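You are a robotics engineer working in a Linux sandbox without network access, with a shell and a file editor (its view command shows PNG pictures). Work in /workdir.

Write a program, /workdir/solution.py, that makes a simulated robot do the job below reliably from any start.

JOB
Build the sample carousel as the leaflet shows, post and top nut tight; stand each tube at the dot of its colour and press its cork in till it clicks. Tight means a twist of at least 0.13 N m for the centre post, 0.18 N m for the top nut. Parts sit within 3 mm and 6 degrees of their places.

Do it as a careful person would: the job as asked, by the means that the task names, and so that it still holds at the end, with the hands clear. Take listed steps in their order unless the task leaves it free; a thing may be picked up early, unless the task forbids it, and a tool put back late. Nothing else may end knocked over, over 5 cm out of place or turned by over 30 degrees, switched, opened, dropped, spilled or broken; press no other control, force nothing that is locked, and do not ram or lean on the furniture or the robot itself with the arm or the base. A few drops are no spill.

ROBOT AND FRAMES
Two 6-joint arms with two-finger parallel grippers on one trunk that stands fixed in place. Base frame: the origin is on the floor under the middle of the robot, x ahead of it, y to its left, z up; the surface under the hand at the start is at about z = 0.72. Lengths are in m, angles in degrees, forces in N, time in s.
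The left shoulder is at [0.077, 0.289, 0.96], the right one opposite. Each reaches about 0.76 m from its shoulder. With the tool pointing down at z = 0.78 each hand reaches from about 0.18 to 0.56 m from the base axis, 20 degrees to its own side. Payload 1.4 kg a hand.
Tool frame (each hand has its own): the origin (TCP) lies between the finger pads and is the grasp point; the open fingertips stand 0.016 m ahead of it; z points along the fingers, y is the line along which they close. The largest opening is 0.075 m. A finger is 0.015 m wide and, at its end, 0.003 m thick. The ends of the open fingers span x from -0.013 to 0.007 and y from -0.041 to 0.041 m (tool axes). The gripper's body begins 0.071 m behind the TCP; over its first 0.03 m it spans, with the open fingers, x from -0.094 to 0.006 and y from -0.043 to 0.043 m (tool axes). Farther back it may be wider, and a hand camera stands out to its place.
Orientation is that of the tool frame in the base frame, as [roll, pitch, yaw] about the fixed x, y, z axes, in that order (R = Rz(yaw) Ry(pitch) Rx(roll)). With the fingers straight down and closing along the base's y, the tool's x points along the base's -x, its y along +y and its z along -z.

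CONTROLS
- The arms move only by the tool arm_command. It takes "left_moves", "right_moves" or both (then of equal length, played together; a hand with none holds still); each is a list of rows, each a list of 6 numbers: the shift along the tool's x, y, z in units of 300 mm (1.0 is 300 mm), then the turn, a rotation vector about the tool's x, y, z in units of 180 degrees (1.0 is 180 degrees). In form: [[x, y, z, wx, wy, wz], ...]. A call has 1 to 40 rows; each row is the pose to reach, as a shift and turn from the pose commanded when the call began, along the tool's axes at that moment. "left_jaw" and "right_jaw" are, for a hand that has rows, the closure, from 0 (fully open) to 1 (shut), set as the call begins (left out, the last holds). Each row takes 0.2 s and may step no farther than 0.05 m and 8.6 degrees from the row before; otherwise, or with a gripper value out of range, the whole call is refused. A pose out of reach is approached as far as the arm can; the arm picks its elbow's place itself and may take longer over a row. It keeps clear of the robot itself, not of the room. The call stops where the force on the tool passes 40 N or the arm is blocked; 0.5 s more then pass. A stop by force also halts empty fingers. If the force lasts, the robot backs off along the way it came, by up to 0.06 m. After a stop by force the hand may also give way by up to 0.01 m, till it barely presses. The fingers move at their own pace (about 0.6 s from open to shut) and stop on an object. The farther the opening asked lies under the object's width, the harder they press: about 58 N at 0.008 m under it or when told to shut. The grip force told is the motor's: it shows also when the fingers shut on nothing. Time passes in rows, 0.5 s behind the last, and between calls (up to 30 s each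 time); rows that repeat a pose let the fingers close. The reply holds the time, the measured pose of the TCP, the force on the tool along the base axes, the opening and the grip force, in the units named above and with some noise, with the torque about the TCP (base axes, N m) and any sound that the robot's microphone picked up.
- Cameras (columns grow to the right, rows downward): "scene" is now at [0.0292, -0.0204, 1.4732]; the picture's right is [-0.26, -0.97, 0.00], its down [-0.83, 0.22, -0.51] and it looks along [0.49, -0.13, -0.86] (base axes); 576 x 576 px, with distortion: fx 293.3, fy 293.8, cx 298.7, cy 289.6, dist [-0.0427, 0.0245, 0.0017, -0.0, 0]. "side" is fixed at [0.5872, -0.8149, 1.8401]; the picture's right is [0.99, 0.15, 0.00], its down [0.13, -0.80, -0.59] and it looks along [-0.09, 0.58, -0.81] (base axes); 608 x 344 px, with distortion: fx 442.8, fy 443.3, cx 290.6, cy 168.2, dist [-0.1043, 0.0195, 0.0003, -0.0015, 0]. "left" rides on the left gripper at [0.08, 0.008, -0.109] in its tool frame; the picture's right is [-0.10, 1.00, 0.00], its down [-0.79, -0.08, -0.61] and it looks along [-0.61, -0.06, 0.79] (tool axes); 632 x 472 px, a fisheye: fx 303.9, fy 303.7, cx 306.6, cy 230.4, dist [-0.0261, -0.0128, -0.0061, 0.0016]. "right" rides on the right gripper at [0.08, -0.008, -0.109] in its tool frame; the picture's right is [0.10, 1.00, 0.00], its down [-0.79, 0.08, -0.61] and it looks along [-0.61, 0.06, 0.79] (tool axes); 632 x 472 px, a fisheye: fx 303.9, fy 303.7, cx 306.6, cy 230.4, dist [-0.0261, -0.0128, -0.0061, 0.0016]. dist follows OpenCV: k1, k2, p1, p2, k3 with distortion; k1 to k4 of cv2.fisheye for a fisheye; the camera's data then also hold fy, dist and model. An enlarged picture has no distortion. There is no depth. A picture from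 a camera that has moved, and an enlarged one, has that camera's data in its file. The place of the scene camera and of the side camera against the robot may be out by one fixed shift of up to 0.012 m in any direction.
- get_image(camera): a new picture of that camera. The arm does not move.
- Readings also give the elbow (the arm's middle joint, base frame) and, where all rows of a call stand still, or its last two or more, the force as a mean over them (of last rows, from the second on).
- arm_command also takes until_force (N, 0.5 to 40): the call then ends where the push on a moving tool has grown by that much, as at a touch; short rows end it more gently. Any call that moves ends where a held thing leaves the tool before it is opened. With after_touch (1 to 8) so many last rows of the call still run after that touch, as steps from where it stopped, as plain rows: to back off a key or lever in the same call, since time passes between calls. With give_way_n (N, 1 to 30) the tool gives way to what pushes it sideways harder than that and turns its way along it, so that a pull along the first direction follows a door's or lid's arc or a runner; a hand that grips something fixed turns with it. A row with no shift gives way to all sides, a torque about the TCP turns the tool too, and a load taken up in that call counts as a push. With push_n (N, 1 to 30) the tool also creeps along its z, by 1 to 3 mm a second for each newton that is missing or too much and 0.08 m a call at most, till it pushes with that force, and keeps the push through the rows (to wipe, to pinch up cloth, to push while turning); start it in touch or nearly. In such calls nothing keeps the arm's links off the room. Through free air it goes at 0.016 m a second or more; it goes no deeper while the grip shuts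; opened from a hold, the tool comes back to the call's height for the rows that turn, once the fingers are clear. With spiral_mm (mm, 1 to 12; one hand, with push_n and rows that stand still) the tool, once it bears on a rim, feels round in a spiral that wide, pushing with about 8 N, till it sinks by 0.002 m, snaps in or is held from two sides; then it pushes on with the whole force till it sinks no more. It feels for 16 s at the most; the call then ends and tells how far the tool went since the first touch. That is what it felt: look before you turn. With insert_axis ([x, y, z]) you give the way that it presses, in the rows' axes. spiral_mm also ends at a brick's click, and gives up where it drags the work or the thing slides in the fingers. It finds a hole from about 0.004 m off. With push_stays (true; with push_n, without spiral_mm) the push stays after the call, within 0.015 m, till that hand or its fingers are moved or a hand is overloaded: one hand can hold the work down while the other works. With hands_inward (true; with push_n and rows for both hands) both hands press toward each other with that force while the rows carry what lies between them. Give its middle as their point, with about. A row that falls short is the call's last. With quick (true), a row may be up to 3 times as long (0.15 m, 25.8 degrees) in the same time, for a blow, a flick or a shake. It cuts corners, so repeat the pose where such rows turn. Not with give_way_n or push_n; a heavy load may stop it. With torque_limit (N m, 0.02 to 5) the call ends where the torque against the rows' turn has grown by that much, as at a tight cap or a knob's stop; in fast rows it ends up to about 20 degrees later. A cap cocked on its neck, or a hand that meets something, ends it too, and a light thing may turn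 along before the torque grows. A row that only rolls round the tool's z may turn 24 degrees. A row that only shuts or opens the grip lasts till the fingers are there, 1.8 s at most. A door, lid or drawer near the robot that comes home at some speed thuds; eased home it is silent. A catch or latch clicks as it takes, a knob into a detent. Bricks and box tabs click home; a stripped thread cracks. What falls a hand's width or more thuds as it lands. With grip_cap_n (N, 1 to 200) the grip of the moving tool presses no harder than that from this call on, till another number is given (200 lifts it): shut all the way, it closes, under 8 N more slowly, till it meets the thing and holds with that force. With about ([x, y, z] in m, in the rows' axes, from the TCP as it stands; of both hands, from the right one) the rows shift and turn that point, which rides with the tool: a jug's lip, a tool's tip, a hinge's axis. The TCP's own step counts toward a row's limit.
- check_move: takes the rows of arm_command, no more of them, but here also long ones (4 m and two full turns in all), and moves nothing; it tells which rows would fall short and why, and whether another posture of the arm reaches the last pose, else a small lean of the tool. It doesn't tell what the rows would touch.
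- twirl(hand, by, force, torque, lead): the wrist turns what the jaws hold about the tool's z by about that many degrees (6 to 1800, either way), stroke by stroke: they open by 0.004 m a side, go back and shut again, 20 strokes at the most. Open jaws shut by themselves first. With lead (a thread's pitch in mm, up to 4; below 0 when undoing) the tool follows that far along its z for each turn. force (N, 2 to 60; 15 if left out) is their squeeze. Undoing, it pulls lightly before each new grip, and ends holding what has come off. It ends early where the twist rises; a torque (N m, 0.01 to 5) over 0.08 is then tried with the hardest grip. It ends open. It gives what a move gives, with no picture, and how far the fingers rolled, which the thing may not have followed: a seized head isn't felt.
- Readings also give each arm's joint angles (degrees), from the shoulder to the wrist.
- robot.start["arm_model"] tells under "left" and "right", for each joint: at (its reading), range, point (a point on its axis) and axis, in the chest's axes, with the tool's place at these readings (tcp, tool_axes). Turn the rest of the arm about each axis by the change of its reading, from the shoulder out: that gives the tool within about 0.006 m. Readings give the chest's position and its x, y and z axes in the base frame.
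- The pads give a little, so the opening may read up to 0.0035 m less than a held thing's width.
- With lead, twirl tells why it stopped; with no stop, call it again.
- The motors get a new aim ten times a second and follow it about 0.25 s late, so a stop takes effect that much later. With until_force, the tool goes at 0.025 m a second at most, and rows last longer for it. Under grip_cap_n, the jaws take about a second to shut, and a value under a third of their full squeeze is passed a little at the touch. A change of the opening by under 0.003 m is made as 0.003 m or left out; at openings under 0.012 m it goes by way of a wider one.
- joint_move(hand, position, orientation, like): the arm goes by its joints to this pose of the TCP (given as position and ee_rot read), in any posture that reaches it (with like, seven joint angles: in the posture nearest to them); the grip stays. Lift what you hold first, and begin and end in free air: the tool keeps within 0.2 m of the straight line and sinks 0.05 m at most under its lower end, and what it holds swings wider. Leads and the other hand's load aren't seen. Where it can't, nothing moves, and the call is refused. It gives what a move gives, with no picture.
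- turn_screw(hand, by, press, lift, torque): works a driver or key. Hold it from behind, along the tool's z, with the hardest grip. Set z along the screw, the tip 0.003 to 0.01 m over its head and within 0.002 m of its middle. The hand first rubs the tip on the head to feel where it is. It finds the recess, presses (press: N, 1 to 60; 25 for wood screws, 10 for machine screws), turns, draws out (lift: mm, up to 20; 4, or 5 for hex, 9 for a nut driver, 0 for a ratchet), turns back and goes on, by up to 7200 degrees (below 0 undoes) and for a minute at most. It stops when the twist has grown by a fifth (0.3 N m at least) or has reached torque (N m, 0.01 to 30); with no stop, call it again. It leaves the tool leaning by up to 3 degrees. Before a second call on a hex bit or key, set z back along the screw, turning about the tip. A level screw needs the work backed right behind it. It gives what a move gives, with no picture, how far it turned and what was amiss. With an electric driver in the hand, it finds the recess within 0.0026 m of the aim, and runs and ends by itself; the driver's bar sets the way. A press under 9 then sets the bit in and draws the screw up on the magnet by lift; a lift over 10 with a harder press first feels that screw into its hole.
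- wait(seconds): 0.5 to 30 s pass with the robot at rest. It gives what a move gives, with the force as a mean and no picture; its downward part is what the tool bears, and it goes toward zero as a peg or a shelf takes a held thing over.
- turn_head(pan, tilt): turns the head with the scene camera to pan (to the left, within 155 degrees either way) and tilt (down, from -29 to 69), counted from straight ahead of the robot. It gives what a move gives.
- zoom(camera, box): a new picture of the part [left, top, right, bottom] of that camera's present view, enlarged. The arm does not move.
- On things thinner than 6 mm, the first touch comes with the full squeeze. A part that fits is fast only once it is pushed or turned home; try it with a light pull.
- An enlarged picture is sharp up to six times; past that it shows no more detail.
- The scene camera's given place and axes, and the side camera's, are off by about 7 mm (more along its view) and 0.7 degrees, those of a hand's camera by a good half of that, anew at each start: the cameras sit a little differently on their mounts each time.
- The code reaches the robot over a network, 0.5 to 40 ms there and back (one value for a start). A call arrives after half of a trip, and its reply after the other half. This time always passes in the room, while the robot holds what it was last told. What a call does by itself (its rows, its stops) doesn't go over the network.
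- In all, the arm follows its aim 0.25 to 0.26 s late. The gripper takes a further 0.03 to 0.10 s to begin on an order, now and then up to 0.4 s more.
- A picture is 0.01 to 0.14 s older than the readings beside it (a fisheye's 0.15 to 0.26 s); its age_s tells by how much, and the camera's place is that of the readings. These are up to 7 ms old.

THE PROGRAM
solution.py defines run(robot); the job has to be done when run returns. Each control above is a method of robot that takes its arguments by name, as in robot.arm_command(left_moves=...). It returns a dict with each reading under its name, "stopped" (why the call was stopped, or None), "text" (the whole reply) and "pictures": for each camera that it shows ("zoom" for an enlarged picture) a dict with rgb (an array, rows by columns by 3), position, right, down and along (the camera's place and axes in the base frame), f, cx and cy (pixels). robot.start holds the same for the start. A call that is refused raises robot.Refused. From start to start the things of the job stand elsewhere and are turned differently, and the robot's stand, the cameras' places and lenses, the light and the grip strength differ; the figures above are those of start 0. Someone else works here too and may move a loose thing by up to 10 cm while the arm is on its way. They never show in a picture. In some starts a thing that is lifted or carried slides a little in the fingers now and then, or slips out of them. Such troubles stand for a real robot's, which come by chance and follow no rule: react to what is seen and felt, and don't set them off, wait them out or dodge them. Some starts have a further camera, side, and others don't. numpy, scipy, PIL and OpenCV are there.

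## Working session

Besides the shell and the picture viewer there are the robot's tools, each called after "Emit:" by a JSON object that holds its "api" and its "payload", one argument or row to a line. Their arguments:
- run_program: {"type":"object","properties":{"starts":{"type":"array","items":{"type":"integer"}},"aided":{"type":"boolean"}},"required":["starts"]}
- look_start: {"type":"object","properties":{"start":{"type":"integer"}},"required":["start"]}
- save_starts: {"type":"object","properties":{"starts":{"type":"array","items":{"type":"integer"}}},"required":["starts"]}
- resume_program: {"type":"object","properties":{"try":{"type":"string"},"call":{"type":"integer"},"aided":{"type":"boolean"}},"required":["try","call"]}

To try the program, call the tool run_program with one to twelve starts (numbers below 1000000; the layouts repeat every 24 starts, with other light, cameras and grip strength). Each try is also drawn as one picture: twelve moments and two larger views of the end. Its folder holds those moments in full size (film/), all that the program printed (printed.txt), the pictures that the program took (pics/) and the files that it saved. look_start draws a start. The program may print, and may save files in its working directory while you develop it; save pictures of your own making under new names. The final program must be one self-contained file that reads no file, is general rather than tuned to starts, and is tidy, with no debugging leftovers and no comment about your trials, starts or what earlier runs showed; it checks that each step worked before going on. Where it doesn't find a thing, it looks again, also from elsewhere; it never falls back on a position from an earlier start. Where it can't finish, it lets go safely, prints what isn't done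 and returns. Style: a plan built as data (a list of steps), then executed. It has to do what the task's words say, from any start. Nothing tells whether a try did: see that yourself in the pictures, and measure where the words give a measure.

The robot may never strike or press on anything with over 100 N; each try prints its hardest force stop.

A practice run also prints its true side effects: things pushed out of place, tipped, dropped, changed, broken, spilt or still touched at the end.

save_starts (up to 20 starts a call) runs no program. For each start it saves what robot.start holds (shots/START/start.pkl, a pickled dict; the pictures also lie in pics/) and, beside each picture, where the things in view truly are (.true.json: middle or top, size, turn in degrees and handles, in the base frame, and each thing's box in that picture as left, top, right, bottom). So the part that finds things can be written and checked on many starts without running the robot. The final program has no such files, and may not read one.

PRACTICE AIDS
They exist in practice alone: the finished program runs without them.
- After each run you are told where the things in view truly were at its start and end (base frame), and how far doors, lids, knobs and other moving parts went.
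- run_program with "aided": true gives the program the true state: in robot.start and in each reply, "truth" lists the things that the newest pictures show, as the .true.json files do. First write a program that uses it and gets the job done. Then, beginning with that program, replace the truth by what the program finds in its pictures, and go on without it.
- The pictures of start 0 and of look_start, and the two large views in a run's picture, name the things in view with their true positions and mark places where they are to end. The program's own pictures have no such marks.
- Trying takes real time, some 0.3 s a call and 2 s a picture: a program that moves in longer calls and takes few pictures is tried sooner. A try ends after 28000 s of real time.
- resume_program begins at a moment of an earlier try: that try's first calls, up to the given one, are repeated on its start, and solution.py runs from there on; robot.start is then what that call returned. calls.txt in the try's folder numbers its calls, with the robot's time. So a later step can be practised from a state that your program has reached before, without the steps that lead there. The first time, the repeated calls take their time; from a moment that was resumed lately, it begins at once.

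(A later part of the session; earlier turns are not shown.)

```bash
cd /workdir; cat src/25_shapes.py src/30_calibration.py
```

```text
# ---------------------------------------------------------------------------
# The parts, and fitting their outlines to pictures
# ---------------------------------------------------------------------------

TABLE = 0.72
BASE_TOP, DOT_CIRCLE, POCKET_CIRCLE = 0.02, 0.079, 0.052
HUES = {"green": 125, "yellow": 48, "red": 0, "purple": 275, "orange": 25, "blue": 220, "pink": 335}
COLOURS = list(HUES)


@dataclass(frozen=True)
class Shape:
    """A turned part: (radius, height) along its outside from the foot up, and flat rings (x, y, z, radius)."""

    profile: tuple
    rings: tuple = ()
    clear_above: float = 1.0
    holes: tuple = ()

    @property
    def height(self):
        return self.profile[-1][1]

    @property
    def radius(self):
        return max(r for r, _ in self.profile)

    def drums(self):
        """(radius, foot, top) of the cylinders that lie within the part."""
        return [(min(r0, r1), z0, z1) for (r0, z0), (r1, z1) in zip(self.profile, self.profile[1:]) if z1 > z0]

    def hull(self, pose, margin=0.0):
        r = self.radius + margin
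        return carry(pose, np.r_[ring(r, -margin, 12), ring(r, self.height + margin, 12)])

    def outline(self, eye, spacing=0.002):
        """Points on the edges as seen from eye, and the directions of these edges."""
        points, directions = [], []
        for x, y, z, r in [(0, 0, z, r) for r, z in self.profile] + list(self.rings + self.holes):
            circle = ring(1.0, 0, int(np.clip(2 * np.pi * r / spacing, 12, 60)))
            points.append(r * circle + [x, y, z])
            directions.append(np.cross(UP, circle))
        for (r0, z0), (r1, z1) in zip(self.profile, self.profile[1:]):
            if z1 - z0 < 2 * spacing:
                continue
            cosine = (r0 + (r1 - r0) * (eye[2] - z0) / (z1 - z0)) / max(length(eye[:2]), 1e-6)
            steps = np.linspace(0, 1, int((z1 - z0) / spacing) + 2)[1:-1, None]
            for side in (-1, 1) if abs(cosine) < 1 else ():
                out = toward(heading(eye) + side * math.degrees(math.acos(cosine)))
                foot, top = r0 * out + z0 * UP, r1 * out + z1 * UP
                points.append(foot + steps * (top - foot))
                directions.append(np.tile(unit(top - foot), (len(steps), 1)))
        return np.concatenate(points), np.concatenate(directions)

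    def hides(self, pose, points, eye, swell=-0.0002):
        """Which points of the room the part, standing at pose, hides from eye."""
        start = carry(inverse(pose), points)
        way = carry(inverse(pose), eye) - start
        way[np.abs(way[:, 2]) < 1e-9, 2] = 1e-9
        nearest = -(start[:, :2] * way[:, :2]).sum(1) / ((way[:, :2] ** 2).sum(1) + 1e-12)
        hidden = np.zeros(len(start), bool)
        for radius, foot, top in self.drums():
            levels = np.array([[foot + 1e-5], [min(top, self.clear_above) - 1e-5]])
            ends = np.sort((levels - start[:, 2]) / way[:, 2], axis=0).clip(0, 1)
            closest = start[:, :2] + nearest.clip(*ends)[:, None] * way[:, :2]
            hits = (ends[1] > ends[0]) & (np.linalg.norm(closest, axis=1) < radius + swell)
            for x, y, _, bore in self.holes:
                hits &= np.linalg.norm(start[:, :2] + ends[..., None] * way[:, :2] - [x, y], axis=2).max(0) > bore - swell
            hidden |= hits
        return hidden


@dataclass
class Stack:
    """Parts that are fixed to each other, as pairs of shape and pose."""

    parts: list

    def outline(self, eye):
        outlines = [(T, *shape.outline(carry(inverse(T), eye))) for shape, T in self.parts]
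        return (np.concatenate([carry(T, points) for T, points, _ in outlines]),
                np.concatenate([directions @ T[:3, :3].T for T, _, directions in outlines]))

    def hides(self, pose, points, eye):
        return np.any([shape.hides(pose @ T, points, eye) for shape, T in self.parts], axis=0)


def seven(circle, z, radius):
    return tuple((*point, radius) for point in ring(circle, z, 7))


def millimetres(*pairs):
    return tuple((radius / 1000, height / 1000) for radius, height in pairs)


BASE = Shape(millimetres((89.7, 0), (89.7, 20)),
             seven(DOT_CIRCLE, BASE_TOP, 0.0085) + seven(POCKET_CIRCLE, BASE_TOP, 0.0132))
POST = Shape(millimetres((10.95, 0), (10.95, 50), (2.9, 50), (2.9, 75.45), (2, 77)))
DISC = Shape(millimetres((71.7, 0), (71.7, 6), (10.4, 6), (10.4, 18)),
             ((0, 0, 0.018, 0.0034),), holes=seven(POCKET_CIRCLE, 0.006, 0.01365))
NUT = Shape(millimetres((10, 0), (10, 12), (15, 17), (15, 30), (12, 34)))
TUBE = Shape(millimetres((12.5, 0), (12.7, 24.8), (12.7, 61.7), (12.5, 95)), ((0, 0, 0.0788, 0.0107),), 0.0788)
CORK = Shape(millimetres((9.2, 0), (10.3, 2.7), (10.3, 12), (15, 12), (15, 24.5), (13.5, 26)))

FINGER_LENGTH = np.array([-110, -52, -36, -20, -9, 0, 8, 14, 16]) / 1000
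FINGER_BACK = np.array([-94, -94, -50, -30.7, -23.4, -17.6, -10.4, -4.9, -3]) / 1000
FINGER_THICKNESS = np.array([26, 26, 17.9, 11.1, 7.1, 5.8, 4.2, 3.2, 2.8]) / 1000
FINGER_FRONT, BODY_FRONT = 0.005, -0.056


@dataclass
class Fingers:
    """The fingers' outline in the tool's frame, as the hand's own camera sees it."""

    opening: float

    def outline(self, eye):
        outer = np.c_[np.full(6, FINGER_FRONT), FINGER_THICKNESS[2:-1], FINGER_LENGTH[2:-1]]
        inner = np.c_[FINGER_BACK[3:-1], np.zeros(5), FINGER_LENGTH[3:-1]]
        tip = np.array([[FINGER_FRONT, 0.0022, 0.015], [FINGER_FRONT, 0.0003, 0.015]])
        lines = [(line + [0, self.opening / 2, 0]) * [1, side, 1] for line in (outer, inner, tip) for side in (-1, 1)]
        pieces = [piece for line in lines for piece in zip(line, line[1:])]
        return (np.concatenate([np.linspace(a, b, 8)[1:-1] for a, b in pieces]),
                np.repeat([unit(b - a) for a, b in pieces], 6, axis=0))

    def hides(self, pose, points, eye):
        return np.zeros(len(points), bool)


def gripper_hides(view, points, margin=0.002):
    """Which points of the room lie behind the fingers or the body of the hand that took the view."""
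    eye = (inverse(view.tool) @ view.camera)[:3, 3]
    rays = unit(carry(inverse(view.tool), points) - eye)
    depths = np.arange(0.07, 0.19, 0.003)
    x, y, z = (eye + rays[:, None] * depths[:, None]).T
    before = depths[:, None] < np.linalg.norm(points - view.camera[:3, 3], axis=1) - margin
    aside = np.abs(y) - view.opening / 2
    finger = (aside > -margin / 2) & (aside < np.interp(z, FINGER_LENGTH, FINGER_THICKNESS) + margin)
    within = (x < FINGER_FRONT + margin) & (x > np.interp(z, FINGER_LENGTH, FINGER_BACK) - margin)
    return (before & within & (z < FINGER_LENGTH[-1] + margin) & (finger | (z < BODY_FRONT))).any(0)


def doubled(normals):
    x, y = normals[..., 0], normals[..., 1]
    return np.stack([x * x - y * y, 2 * x * y], -1)


def seen_outline(shape, pose, view, others=()):
    """The outline points that the view shows: in the part's frame, as pixels, and their normals there."""
    eye = view.camera[:3, 3]
    local, directions = shape.outline(carry(inverse(pose), eye))
    points = carry(pose, local)
    pixels = view.project(points)
    along = view.project(carry(pose, local + 1e-4 * directions)) - pixels
    keep = view.shows(pixels, 4) & ~shape.hides(pose, points, eye)
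    for other in others:
        keep &= ~other.shape.hides(other.pose, points, eye, 0.0008)
    if view.tool is not None:
        keep &= ~gripper_hides(view, points)
    return local[keep], pixels[keep], unit(along[keep, ::-1] * [1, -1])


def pixels_per_metre(view, point):
    return view.focal[0] / length(point - view.camera[:3, 3])


def search(shape, pose, views, radius, others=(), across=UP):
    """The pose, shifted across a direction by up to radius, whose outline meets the most edges; and how well."""
    step = max(0.0008, radius / 20)
    shifts = np.mgrid[-radius:radius + 1e-6:step, -radius:radius + 1e-6:step, 0:1].reshape(3, -1).T
    shifts = shifts @ aligning(UP, unit(across)).T
    total, count = -0.05 * np.linalg.norm(shifts, axis=1) / radius, 0.2
    for view in views:
        local, _, normals = seen_outline(shape, pose, view, others)
        if len(local) >= 15:
            edges = view.edges(max(1, round(0.6 * step * pixels_per_metre(view, pose[:3, 3]))))
            moved = view.project(carry(pose, local) + shifts[:, None])
            total, count = total + (sample(edges, moved) * doubled(normals)).sum(2).mean(1), count + 1
    return shifted(pose, shifts[total.argmax()]), total.max() / count


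def nearest_edges(image, pixels, normals, reach):
    """How far along each normal the best edge within reach lies, and how steep it is."""
    steps = np.arange(-reach - 1.5, reach + 1.6, 0.5)
    profiles = sample(image, pixels[:, None] + steps[:, None] * normals[:, None])
    slopes = np.linalg.norm(profiles[:, 2:] - profiles[:, :-2], axis=2)
    before, at, after = slopes[:, :-2], slopes[:, 1:-1], slopes[:, 2:]
    crests = np.sqrt(at) * (at >= np.maximum(before, after)) * np.exp(-(steps[2:-2] / reach) ** 2)
    best = np.arange(len(pixels)), crests.argmax(1)
    fine = (before[best] - after[best]) / np.minimum(2 * (before[best] - 2 * at[best] + after[best]), -1e-6)
    return steps[2:-2][best[1]] + 0.5 * fine.clip(-1, 1), at[best] * (crests[best] > 0)


def agreement(shape, pose, views, others=()):
    """How much of the outline lies along edges, counted for the direction in which the least of it does."""
    shares = []
    for view in views:
        _, pixels, normals = seen_outline(shape, pose, view, others)
        if len(pixels) >= 15:
            edges = view.edges(max(1, round(0.0003 * pixels_per_metre(view, pose[:3, 3]))))
            along = (sample(edges, pixels) * doubled(normals)).sum(1)
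            weights = (normals @ ring(1.0, 0, 24)[:12, :2].T) ** 4
            shares.append((along @ weights / (weights.sum(0) + 1)).min())
    return float(np.mean(shares)) if shares else 0.0


def fit(shape, pose, views, doubt, others=(), reaches=(0.002, 0.0012, 0.0007, 0.0005), prior=None):
    """Moves the pose until the outline lies on the views' edges; also tells its agreement with them.

    doubt is how far off the prior, or else the pose, may be: three shifts and three turns in the part's axes.
    """
    first = pose if prior is None else prior
    for reach in np.repeat(reaches, 2):
        stiffness = np.diag(1 / np.square(doubt))
        pull = stiffness @ twist_of(inverse(pose) @ first)
        for view in views:
            local, pixels, normals = seen_outline(shape, pose, view, others)
            if len(local) < 15:
                continue
            scale = pixels_per_metre(view, pose[:3, 3])
            image = view.smooth(max(1.0, round(0.00025 * scale, 0)))
            offsets, steepness = nearest_edges(image, pixels, normals, max(reach * scale, 1.5))
            effect = np.stack([((view.project(carry(pose @ nudge(e), local)) - pixels) * normals).sum(1)
                               for e in 1e-5 * np.eye(6)], 1) / 1e-5
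            clear = np.clip(steepness - 1, 0, 2) / 2
            weights = clear / (1 + (2.5 * offsets / (reach * scale)) ** 2) * 30 / len(local) / (0.0002 * scale) ** 2
            stiffness += effect.T @ (effect * weights[:, None])
            pull += effect.T @ (offsets * weights)
        pose = pose @ nudge(np.linalg.solve(stiffness, pull))
    return pose, agreement(shape, pose, views, others)


def sight(shape, guesses, view, radius, doubt, others=()):
    """Pose and agreement of a part that lies within radius of one of the guesses; doubt(pose) is as for fit.

    The first guess is the likeliest, and wins where another agrees only a little better.
    """
    across = view.camera[:3, 3] - guesses[0][:3, 3]
    found = [(*search(shape, guess, [view], radius, others, across), guess) for guess in guesses]
    fits = [fit(shape, pose, [view], doubt(guess), others, prior=guess)
            for pose, _, guess in found[:1] + sorted(found[1:], key=lambda result: -result[1])[:3]]
    best = max(fits, key=lambda result: result[1])
    return best if best[1] > fits[0][1] + 0.04 else fits[0]


# ---------------------------------------------------------------------------
# Calibration: the base's dots show where each hand's camera truly is
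# ---------------------------------------------------------------------------

class Plan:
    """A level grid over the table, onto which pictures are laid."""

    def __init__(self, low, high, cell):
        self.low, self.cell = np.array(low, float), cell
        self.xy = np.moveaxis(np.mgrid[low[0]:high[0]:cell, low[1]:high[1]:cell], 0, -1)

    def points(self, z):
        return np.dstack([self.xy, np.full(self.xy.shape[:2], z)])

    def picture(self, view, z):
        """The view as if all that it shows lay at height z, and the cells that it covers."""
        pixels = view.project(self.points(z)).astype(np.float32)
        return sample(view.smooth(0.6), pixels), view.shows(pixels, 3)

    def place(self, cell, z):
        return np.r_[self.low + np.multiply(cell, self.cell), z]


def dot_candidates(view, z):
    """Places and hues of the coloured spots of about a dot's size."""
    plan = Plan((0.1, -0.5), (0.85, 0.5), 0.0015)
    image, covered = plan.picture(view, z)
    inner, outer = (cv2.GaussianBlur(image, (0, 0), size / plan.cell) for size in (0.004, 0.008))
    contrast = (inner - outer).max(2) / (outer.mean(2) + 20)
    hue, saturation = hue_saturation(inner)
    cells = peaks(contrast * covered * (saturation > 0.15), 7, 0.05)[:150]
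    return np.array([plan.place(cell, z) for cell in cells]).reshape(-1, 3), hue[tuple(cells.T)]


def spot_base(view):
    """A rough pose of the base from its ring of coloured dots, or None."""
    spots, hues = dot_candidates(view, TABLE + BASE_TOP)
    dots = ring(DOT_CIRCLE, BASE_TOP, 7)
    places, pattern = spots[:, 0] + 1j * spots[:, 1], dots[:, 0] + 1j * dots[:, 1]
    off_hue = np.abs(wrap(hues - np.array(list(HUES.values()))[:, None]))
    best_score, best = 3.2, None
    for (k, i), (m, j) in itertools.combinations(np.argwhere(off_hue < 22), 2):
        if (m - k) % 7 not in (2, 3, 4, 5):
            continue
        scale = (places[j] - places[i]) / (pattern[m] - pattern[k])
        if abs(abs(scale) - 1) < 0.15:
            expected = places[i] + scale * (pattern - pattern[k])
            match = 1 - (np.abs(expected[:, None] - places) / 0.014) ** 2 - (off_hue / 35) ** 2
            if match.max(1).clip(0).sum() > best_score:
                best_score, best = match.max(1).clip(0).sum(), match
    if best is None or (best.max(1) > 0).sum() < 5:
        return None
    found = best.max(1) > 0
    rays = carry(inverse(view.camera), spots[best.argmax(1)[found]])
    _, turns, shifts, _ = cv2.solvePnPGeneric(dots[found], rays[:, :2] / rays[:, 2:], np.eye(3), None,
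                                              flags=cv2.SOLVEPNP_IPPE)
    poses = [view.camera @ frame(rotation(turn.ravel()), shift.ravel()) for turn, shift in zip(turns, shifts)]
    return max(poses, key=lambda pose: pose[2, 2])


def sight_base(view):
    """The base's pose in the camera's frame, or None."""
    pose = spot_base(view)
    if pose is None:
        return None
    pose, share = fit(BASE, pose, [view], [0.05] * 3 + [0.3] * 3, reaches=(0.004, 0.003, 0.002, 0.001, 0.0005))
    return inverse(view.camera) @ pose if share > 0.45 else None


class Calibration:
    """Small twists of all links of both arms, estimated together with the base's pose."""

    NOISE = np.repeat([0.0007, math.radians(0.1)], 3)
    LINK_DOUBT = np.r_[np.c_[np.full((6, 3), 0.002), np.radians(0.15 + 1.85 * JOINT_AXES)].ravel(),
                       [0.004] * 3, [math.radians(0.5)] * 3]
    DOUBT = np.r_[LINK_DOUBT, LINK_DOUBT, 0.1, 0.1, 1e-4, 1e-4, 1e-4, 0.5]

    def __init__(self, hands, base):
        self.hands, self.sightings = hands, []
        self.guess = frame(about(UP, heading(base[:3, 0])), [base[0, 3], base[1, 3], TABLE])
        self.state = np.zeros(len(self.DOUBT))
        self.covariance = np.diag(self.DOUBT ** 2)

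    @property
    def base(self):
        return self.guess @ nudge(self.state[-6:])

    def effect(self, hand, read):
        """How the unknowns shift the base as seen from a read pose, in units of the noise; and the camera's pose."""
        links = hand.links(hand.joints(read), hand.errors)
        first = self.hands.index(hand) * hand.errors.size
        rows = np.zeros((6, len(self.state)))
        rows[:, first:first + hand.errors.size] = np.hstack([adjoint(inverse(self.base) @ T) for T in links])
        rows[:, -6:] = -np.eye(6)
        return rows / self.NOISE[:, None], links[-1] @ hand.mount

    def news(self, hand, read):
        """How much a look from a read pose would tell."""
        rows = self.effect(hand, read)[0]
        return np.linalg.slogdet(np.eye(6) + rows @ self.covariance @ rows.T)[1]

    def add(self, hand, read, sighting):
        self.sightings.append((hand, read, sighting))
        for _ in range(4):
            stiffness, pull, misses = np.diag(self.DOUBT ** -2.0), -self.state / self.DOUBT ** 2, []
            for viewer, viewpoint, seen in self.sightings:
                rows, camera = self.effect(viewer, viewpoint)
                miss = twist_of(inverse(camera @ seen) @ self.base) / self.NOISE
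                stiffness += rows.T @ rows
                pull += rows.T @ miss
                misses.append(length(miss))
            self.covariance = np.linalg.inv(stiffness)
            self.state += self.covariance @ pull
            for viewer, errors in zip(self.hands, self.state[:-6].reshape(2, 7, 6)):
                viewer.errors = errors.copy()
        return misses


def locate_fingers(hand, views):
    """Finds where the camera sits on the hand: in the mean of several views only the fingers stay sharp."""
    mean = copy.copy(hand.lens)
    mean.rgb = (255 * np.mean([np.sqrt(view.rgb / 255) for view in views], axis=0)).astype(np.uint8)
    mean.camera, mean.smoothed, mean.edge_fields = hand.mount, {}, {}
    fingers = Fingers(views[0].opening)
    fits = [fit(fingers, search(fingers, frame(p=z * UP), [mean], 0.014)[0], [mean], [0.004] * 3 + [0.006] * 3)
            for z in (-0.006, 0, 0.006)]
    pose, share = max(fits, key=lambda result: result[1])
    if share < 0.2:
        raise Trouble(f"the {hand.side} camera does not show the fingers")
    hand.eye = inverse(pose) @ hand.mount
```

```bash
cd /workdir; cat src/40_world.py src/45_survey.py
```

```text
# ---------------------------------------------------------------------------
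# What stands where, and ways for the hands that touch none of it
# ---------------------------------------------------------------------------

SHOULDER_PLATE = np.array([[-0.11, -0.45, 0.77], [0.15, 0.45, 0.87]])
OVER_ALL = TABLE + 0.16
GRAZE = 0.004  # heights are known so well that this much room above things is counted in addition


@dataclass(eq=False)
class Thing:
    kind: str
    shape: Shape
    pose: np.ndarray
    placed: bool = False
    examined: bool = False

    @property
    def place(self):
        return self.pose[:3, 3]

    @property
    def upright(self):
        return self.pose[2, 2] > 0.9

    def balls(self, pose):
        """Spheres (x, y, z, radius) that stand for the part when it is carried or lies."""
        radius, height = self.shape.radius, self.shape.height
        if radius > height:
            return np.c_[carry(pose, ring(radius - 0.003, 0.003, 20)), np.full(20, 0.003)]
        heights = np.linspace(radius, max(radius, height - radius), 5)
        return np.c_[carry(pose, heights[:, None] * UP), np.full(5, radius)]

    def posts(self):
        """Upright cylinders (x, y, radius, top) that enclose the part where it is."""
        if self.upright:
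            return [(*self.place[:2], radius, self.place[2] + top) for radius, _, top in self.shape.drums()]
        return [(x, y, radius + 0.001, z + radius) for x, y, z, radius in self.balls(self.pose)]

    def overlaps(self, other):
        mine, theirs = np.array(self.posts()), np.array(other.posts())
        apart = np.linalg.norm(mine[:, None, :2] - theirs[:, :2], axis=2) - mine[:, 2:3] - theirs[:, 2]
        return apart.min() < -0.008


@lru_cache
def gripper_balls(opening):
    """Spheres (x, y, z, radius) in the tool's frame that stand for fingers, body, wrist and camera."""
    balls = [(x, y, -0.085, 0.02) for x in (-0.012, -0.044, -0.076) for y in (-0.028, 0, 0.028)]
    balls += [(x, y, -0.072, 0.016) for x in (-0.012, -0.044, -0.076) for y in (-0.072, -0.05, 0.05, 0.072)]
    balls += [(-0.044, 0, -0.125, 0.038), (0.087, 0, -0.116, 0.02), (0.055, 0, -0.118, 0.01), (0.03, 0, -0.118, 0.01)]
    for z in (0.0145, 0.007, -0.001, -0.011, -0.024, -0.04, -0.06):
        radius = np.interp(z, FINGER_LENGTH, FINGER_THICKNESS) / 2
        for x in np.linspace(FINGER_FRONT - radius, np.interp(z, FINGER_LENGTH, FINGER_BACK) + radius, 4):
            balls += [(x, side * (opening / 2 + radius), z, radius) for side in (-1, 1)]
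    return np.array(balls)


def arm_balls(hand, pose, joints, gripper):
    elbow, wrist, side, roll = (T[:3, 3] for T in hand.links(joints, hand.errors)[2:6])
    links = np.c_[np.r_[np.linspace(elbow, wrist, 5)[2:], [side, roll]], np.full(5, 0.042)]
    return np.r_[links, np.c_[carry(pose, gripper[:, :3]), gripper[:, 3]]]


def parking(hand):
    return frame(tool_axes(-15 * hand.sign, 0), [0.22, hand.sign * 0.26, 0.98])


def route(hand, A, B):
    """Poses from A to B, swinging round the shoulder, eased at both ends; without A."""
    def coordinates(T):
        bearing = hand.bearing(T[:3, 3])
        R = about(UP, -bearing) @ T[:3, :3] @ tool_axes(0, 0)
        return np.r_[bearing, length((T[:3, 3] - hand.root)[:2]), T[2, 3],
                     Rotation.from_matrix(R).as_euler("ZYX", degrees=True)]

    def between(share):
        bearing, radius, z, *angles = a + share * (b - a)
        R = about(UP, bearing) @ Rotation.from_euler("ZYX", angles, degrees=True).as_matrix() @ tool_axes(0, 0)
        return frame(R, np.r_[(hand.root + radius * toward(bearing))[:2], z])

    if max(gap(A, B)) < 1e-4:
        return []
    a, b = coordinates(A), coordinates(B)
    shares = np.linspace(0, 1, 9)
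    coarse = [between(share) for share in shares]
    swings = np.abs(np.diff([hand.joints(pose) for pose in coarse], axis=0)).max(1).clip(0, 30)
    rows = np.cumsum([0] + [max(*np.divide(gap(P, Q), (0.04, 7.5)), swing / 10, 1e-3)
                            for P, Q, swing in zip(coarse, coarse[1:], swings)])
    pace = np.r_[0.5, np.ones(math.ceil(rows[-1]) - 1), 0.5]
    return [between(share) for share in np.interp(np.cumsum(pace) / pace.sum(), rows / rows[-1], shares)]


class World:
    """The things on the table and the two hands, of which one is parked while the other works."""

    def __init__(self, hands):
        self.hands = hands
        self.parked_balls = {hand: arm_balls(hand, parking(hand), hand.joints(parking(hand)), gripper_balls(FULL_OPENING))
                             for hand in hands}
        self.things = []
        self.may_lie, self.misses = {"post"}, []
        self.clutter, self.bare = np.zeros((0, 4)), np.zeros((0, 2))
        self.floor, self.fenced = OVER_ALL, False
        self.directions = ring(1.0, 0, 36)[:, :2]
        self.own_extent = np.max([self.directions @ hand.root[:2] for hand in hands], axis=0) + 0.08
        self.parts_extent = 0.6 * self.directions[:, 0] + 0.28 * np.abs(self.directions[:, 1])

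    def resting(self, *ignore):
        held = [hand.load for hand in self.hands]
        return [thing for thing in self.things if thing not in ignore and thing not in held]

    def get(self, kind):
        for thing in self.things:
            if thing.kind == kind:
                return thing
        raise Trouble(f"the {kind} is not to be seen")

    def fence(self):
        """Takes the parts' outline as the limit beyond which unknown things may stand."""
        posts = np.array([post for thing in self.things for post in thing.posts()])
        extent = (posts[:, :2] @ self.directions.T + posts[:, 2:3]).max(0)
        self.parts_extent = np.maximum(extent, self.parts_extent) if self.fenced else extent
        self.floor, self.fenced = TABLE, True

    def apart(self, balls, ignore=()):
        """Each sphere's distance from the things on the table."""
        posts = np.array([post for thing in self.resting(*ignore) for post in thing.posts()] + list(self.clutter))
        posts = posts.reshape(-1, 4)
        aside = np.linalg.norm(balls[:, None, :2] - posts[:, :2], axis=2) - posts[:, 2]
        above = balls[:, 2:3] - posts[:, 3] + GRAZE
        distances = np.hypot(aside.clip(0), above.clip(0)) + np.maximum(aside, above).clip(None, 0)
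        return distances.min(1, initial=1.0) - balls[:, 3]

    def room(self, balls, ignore=()):
        """Each sphere's distance from the table, the things on it, the fence and the robot's plate."""
        centres, radii = balls[:, :3], balls[:, 3]
        leeway = np.interp(centres[:, 2] - TABLE, [0.03, 0.06, 0.3, 0.34], [0.03, 0.055, 0.055, 0.09])
        limits = np.maximum(self.parts_extent + leeway[:, None], self.own_extent)
        return np.min([centres[:, 2] - self.floor + GRAZE - radii,
                       (limits - centres[:, :2] @ self.directions.T).min(1) - radii,
                       np.linalg.norm(centres - centres.clip(*SHOULDER_PLATE), axis=1) - 0.005 - radii,
                       self.apart(balls, ignore)], axis=0)

    def clearance(self, hand, poses, opening, ignore=(), with_load=False):
        """The least room that the arm has at any of the poses; negative if one is out of reach."""
        gripper, balls = gripper_balls(opening), []
        for pose in poses:
            joints = hand.joints(hand.to_read(pose))
            if hand.slack(joints) < 3:
                return -1.0
            balls.append(arm_balls(hand, pose, joints, gripper))
            if with_load and hand.load:
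                balls.append(hand.load.balls(pose @ hand.load_pose))
        balls = np.concatenate(balls)
        others = self.parked_balls[self.other(hand)]
        apart = np.linalg.norm(balls[:, None, :3] - others[:, :3], axis=2) - balls[:, 3:] - others[:, 3]
        return float(min(self.room(balls, ignore).min(), apart.min() - 0.02))

    def other(self, hand):
        return self.hands[self.hands[0] is hand]

    def way(self, hand, goal, opening):
        """Poses up, across and down to the goal, as low as is well clear of everything; or None."""
        start, options = hand.pose, []
        room = partial(self.clearance, hand, opening=opening, with_load=True)
        needs = [min(0.002, room([T]) - 0.002) for T in (start, goal)]
        heights = np.arange(min(start[2, 3], goal[2, 3]), max(start[2, 3], goal[2, 3], 0.96) + 0.03, 0.025)
        for pull, height in itertools.product((0.0, 0.05), heights):
            A, B = (shifted(T, max(0.0, height - T[2, 3]) * UP - pull * toward(hand.bearing(T[:3, 3])))
                    for T in (start, goal))
            up, across, down = route(hand, start, A), route(hand, A, B) or [B], route(hand, B, goal)
            clear = room(across + [A] * bool(up))
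            if clear > max(min(needs), -1) and all(room(leg) > need for leg, need in zip((up, down), needs) if leg):
                if clear > 0.015:
                    return up + across + down
                options.append((clear - 0.02 * (height + pull), up + across + down))
        return max(options, key=lambda option: option[0])[1] if options else None

    def move(self, hand, goal, opening=None):
        for _ in range(3):
            poses = self.way(hand, goal, hand.opening if opening is None else opening)
            if poses is None:
                raise Trouble(f"no free way for the {hand.side} hand")
            hand.anchor()
            hand.play([hand.to_read(pose) for pose in poses], opening)
            hand.come_to_rest()
            distance, angle = gap(hand.pose, goal)
            if distance < 0.015 and angle < 4:
                return
        raise Trouble(f"the {hand.side} hand does not get where it should")

    def park(self, hand):
        if gap(hand.pose, parking(hand))[0] > 0.03:
            self.move(hand, parking(hand))

    def travel(self, hand, goal, opening=None):
        self.park(self.other(hand))
        self.move(hand, goal, opening)


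def viewpoint(hand, target, axes, distance, off_axis=12.0):
    """The tool's pose from which its camera sees the target at a distance, off_axis degrees from the fingers' way."""
    sight = axes @ about([0, 1, 0], -off_axis) @ UP
    return frame(axes, target - distance * sight - axes @ hand.eye[:3, 3])


# ---------------------------------------------------------------------------
# Finding the loose parts by colour and outline in several views
# ---------------------------------------------------------------------------

@dataclass(frozen=True)
class Kind:
    """How a part looks. tint: logs of its brightness, red over green and yellow over blue, against the table's."""

    shape: Shape
    tint: tuple
    core: tuple  # radius, foot and top of the region that shows this tint
    count: int = 1
    spread: float = 0.04

    @property
    def middle(self):
        return (self.core[1] + self.core[2]) / 2

    def core_points(self):
        radius, foot, top = self.core
        return np.concatenate([ring(radius, z, 8) for z in np.linspace(foot, top, 3)])

    def likeness(self, tints):
        strength = length(self.tint[1:])
        a, b = unit(self.tint[1:])
        scales = np.array([[1 / 0.5, 0, 0], np.r_[0, a, b] / (self.spread + 0.3 * strength),
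                           np.r_[0, -b, a] / (self.spread + 0.08 * strength)], np.float32)
        return np.exp(-0.5 * (((tints - np.float32(self.tint)) @ scales.T) ** 2).sum(-1))


LABELS = {"green": (-0.85, -0.38, 0.29), "yellow": (-0.3, 0.19, 1.05), "red": (-0.85, 0.9, 0.45),
          "purple": (-0.3, 0.33, -0.42), "orange": (-0.5, 0.58, 1.15), "blue": (-0.65, -0.38, -0.72),
          "pink": (-0.05, 0.43, 0.03)}
KINDS = {"disc": Kind(DISC, (0.19, 0.18, 0.34), (0.03, 0.004, 0.006)),
         **{f"{colour} tube": Kind(TUBE, tint, (0.008, 0.033, 0.055)) for colour, tint in LABELS.items()},
         "post": Kind(POST, (0.0, 0.19, 0.75), (0.007, 0.008, 0.044)),
         "nut": Kind(NUT, (-0.6, 0.27, 0.24), (0.009, 0.016, 0.03)),
         "cork": Kind(CORK, (-0.05, 0.27, 0.45), (0.01, 0.016, 0.024), 7)}
BARE_TABLE = Kind(None, (0, 0.01, 0.02), None, spread=0.1)


def resting_poses(kind, place, step=None):
    """The ways in which a part may stand at a place; with a step in degrees, also those in which it may lie there."""
    foot = np.r_[place[:2], TABLE]
    if kind.shape is DISC:
        return [frame(about(UP, yaw), foot) for yaw in np.arange(0, 360 / 7, 360 / 7 / 12)]
    poses = [frame(p=foot)]
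    for yaw in range(0, 360, step) if step else ():
        R = about(UP, yaw) @ about([0, 1, 0], 90)
        poses.append(frame(R, foot + kind.shape.radius * UP - R[:, 2] * kind.middle))
    return poses


def doubt_at_rest(shape, pose):
    """How far a part that rests on the table or in the rack may be from its supposed pose."""
    if pose[2, 2] > 0.9:
        return [0.01, 0.01, 0.002 if shape is TUBE else 0.001, 0.003, 0.003, 0.1 if shape in (BASE, DISC) else 1e-6]
    return [0.001, 0.01, 0.01, 0.2, 0.003, 1e-6]


class Survey:
    """Wide views of the table from several places."""

    def __init__(self, views, base):
        self.plan = Plan(base[:2, 3] - [0.36, 0.5], base[:2, 3] + [0.45, 0.56], 0.003)
        for view in views:
            self.mask(view)
        cells = self.plan.points(TABLE)
        distance = np.linalg.norm(cells - base[:3, 3], axis=2)
        bare = (distance > 0.105) & (distance < 0.17) & ((cells - base[:3, 3]) @ base[:3, 3] < -0.02)
        for _ in range(2):
            self.views, self.tints = [], []
            for view in views:
                self.add(view, cells[bare][::3])
            bare = (self.likeness(BARE_TABLE, cells) > 0.45) & (distance < 0.4)

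    @staticmethod
    def mask(view):
        """Marks the gripper and the dark corners of the lens as blind."""
        pixels = np.moveaxis(np.mgrid[2:view.size[0]:4, 2:view.size[1]:4], 0, -1)
        off_centre = np.linalg.norm(pixels - view.centre, axis=2) > 0.97 * view.focal[0]
        covered = gripper_hides(view, carry(view.camera, view.rays(pixels.reshape(-1, 2))), 0.003)
        view.blind = cv2.resize((off_centre | covered.reshape(off_centre.shape)).T.astype(np.float32), tuple(view.size))

    def add(self, view, bare_points):
        """Takes in a view, its colours measured against those of the bare table."""
        pixels = view.project(bare_points)
        pixels = pixels[view.shows(pixels, 3)]
        if len(pixels) >= 50:
            logs = np.log(view.smooth(0.8) + 8)
            red, green, blue = np.moveaxis(logs - np.median(sample(logs, pixels), axis=0), 2, 0)
            self.tints.append(np.dstack([(red + green + blue) / 3, red - green, (red + green) / 2 - blue]))
            self.views.append(view)

    def likenesses(self, kind, points):
        """Per view, how much the points look like a kind of part, and whether it shows them."""
        pixels = [view.project(points).astype(np.float32) for view in self.views]
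        shown = np.array([view.shows(at, 2) for view, at in zip(self.views, pixels)])
        return np.array([kind.likeness(sample(tints, at)) for tints, at in zip(self.tints, pixels)]) * shown, shown

    def likeness(self, kind, points):
        likenesses, shown = self.likenesses(kind, points)
        return likenesses.sum(0) / (shown.sum(0) + 0.7)

    def candidates(self, kind, height, others):
        """Places at which something at a height over the table has the colour of a kind of part."""
        likeness = self.likeness(kind, self.plan.points(TABLE + height)).astype(np.float32)
        for x, y, radius, _ in (post for other in others for post in other.posts()):
            likeness[np.linalg.norm(self.plan.xy - [x, y], axis=2) < radius + 0.002] = 0
        inner, outer = (cv2.GaussianBlur(likeness, (0, 0), size * kind.shape.radius / self.plan.cell)
                        for size in (0.5, 1.5))
        cells = peaks(inner - 0.8 * outer, 6, 0.02)[:4 + 2 * kind.count]
        return [self.plan.place(cell, TABLE) for cell in cells]

    def judge(self, kind, poses, others):
        """A mark for a part near one of several poses at one place, and its best pose there."""
        place = poses[0][:3, 3]
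        nearest = sorted(self.views, key=lambda view: (not view.shows(view.project(place), 20),
                                                       length(view.camera[:3, 3] - place)))[:4]
        results = [search(kind.shape, pose, nearest, 0.007 if kind.shape.height < 0.05 else 0.009, others)
                   for pose in poses]
        pose = max(results, key=lambda result: result[1])[0]
        pose = fit(kind.shape, pose, nearest, doubt_at_rest(kind.shape, pose), others, (0.003, 0.0015))[0]
        edges = search(kind.shape, pose, nearest, 0.0008, others)[1]
        return edges * math.sqrt(self.likeness(kind, carry(pose, kind.core_points())).mean()), pose

    def options(self, name, may_lie, others):
        """Mark and thing for each place at which a kind of part may stand or lie."""
        kind = KINDS[name]
        trials = [resting_poses(kind, place) for place in self.candidates(kind, kind.middle, others)]
        if may_lie and kind.shape is not DISC:
            trials += [resting_poses(kind, place, 12)[1:] for place in self.candidates(kind, kind.shape.radius, others)]
        return [(mark, Thing(name, kind.shape, pose)) for mark, pose in (self.judge(kind, poses, others) for poses in trials)]

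    def find(self, wanted, others, may_lie, misses):
        """The wanted parts, so many of each kind, with their marks; the best mark wins each place.

        Places at which a closer look has missed a part count for less.
        """
        options = [(mark * 0.5 ** sum(kind == name and length(place - thing.place) < 0.015 for kind, place in misses), thing)
                   for name in wanted if wanted[name] for mark, thing in self.options(name, name in may_lie, others)]
        found, taken = [], list(others)
        for mark, thing in sorted(options, key=lambda option: -option[0]):
            if sum(other.kind == thing.kind for other, _ in found) < wanted[thing.kind]:
                if mark > 0.04 and not any(map(thing.overlaps, taken)):
                    found.append((thing, mark))
                    taken.append(thing)
        return found

    def bare(self, things):
        """Places between the parts at which the table is bare or has only a part on it."""
        bare = self.likeness(BARE_TABLE, self.plan.points(TABLE)) > 0.3
        for x, y, radius, _ in (post for thing in things if thing.shape is not TUBE for post in thing.posts()):
            bare[np.linalg.norm(self.plan.xy - [x, y], axis=2) < radius + 0.015] = True
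        cells = cv2.erode(bare.astype(np.uint8), cv2.getStructuringElement(cv2.MORPH_ELLIPSE, (17, 17)))[::3, ::3] > 0
        places, directions = self.plan.xy[::3, ::3][cells], ring(1.0, 0, 36)[:, :2]
        extent = np.max([directions @ thing.place[:2] for thing in things], axis=0)
        return places[(places @ directions.T < extent).all(1)]

    def clutter(self, things):
        """Upright cylinders (x, y, radius, top) over what else stands between the parts, such as the rack."""
        likenesses, shown = self.likenesses(BARE_TABLE, self.plan.points(TABLE))
        taken = (likenesses.max(0) < 0.1) & (shown.sum(0) >= 2)
        distances = [np.linalg.norm(self.plan.xy - thing.place[:2], axis=2) for thing in things]
        taken &= np.min(distances, axis=0) < 0.14
        for x, y, radius, _ in (post for thing in things if thing.shape is not TUBE for post in thing.posts()):
            taken[np.linalg.norm(self.plan.xy - [x, y], axis=2) < radius + 0.006] = False
        cells = cv2.erode(taken.astype(np.uint8), np.ones((7, 7), np.uint8))[::3, ::3] > 0
        places = self.plan.xy[::3, ::3][cells]
        return np.c_[places, np.full(len(places), 0.014), np.full(len(places), TABLE + 0.032)]
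```

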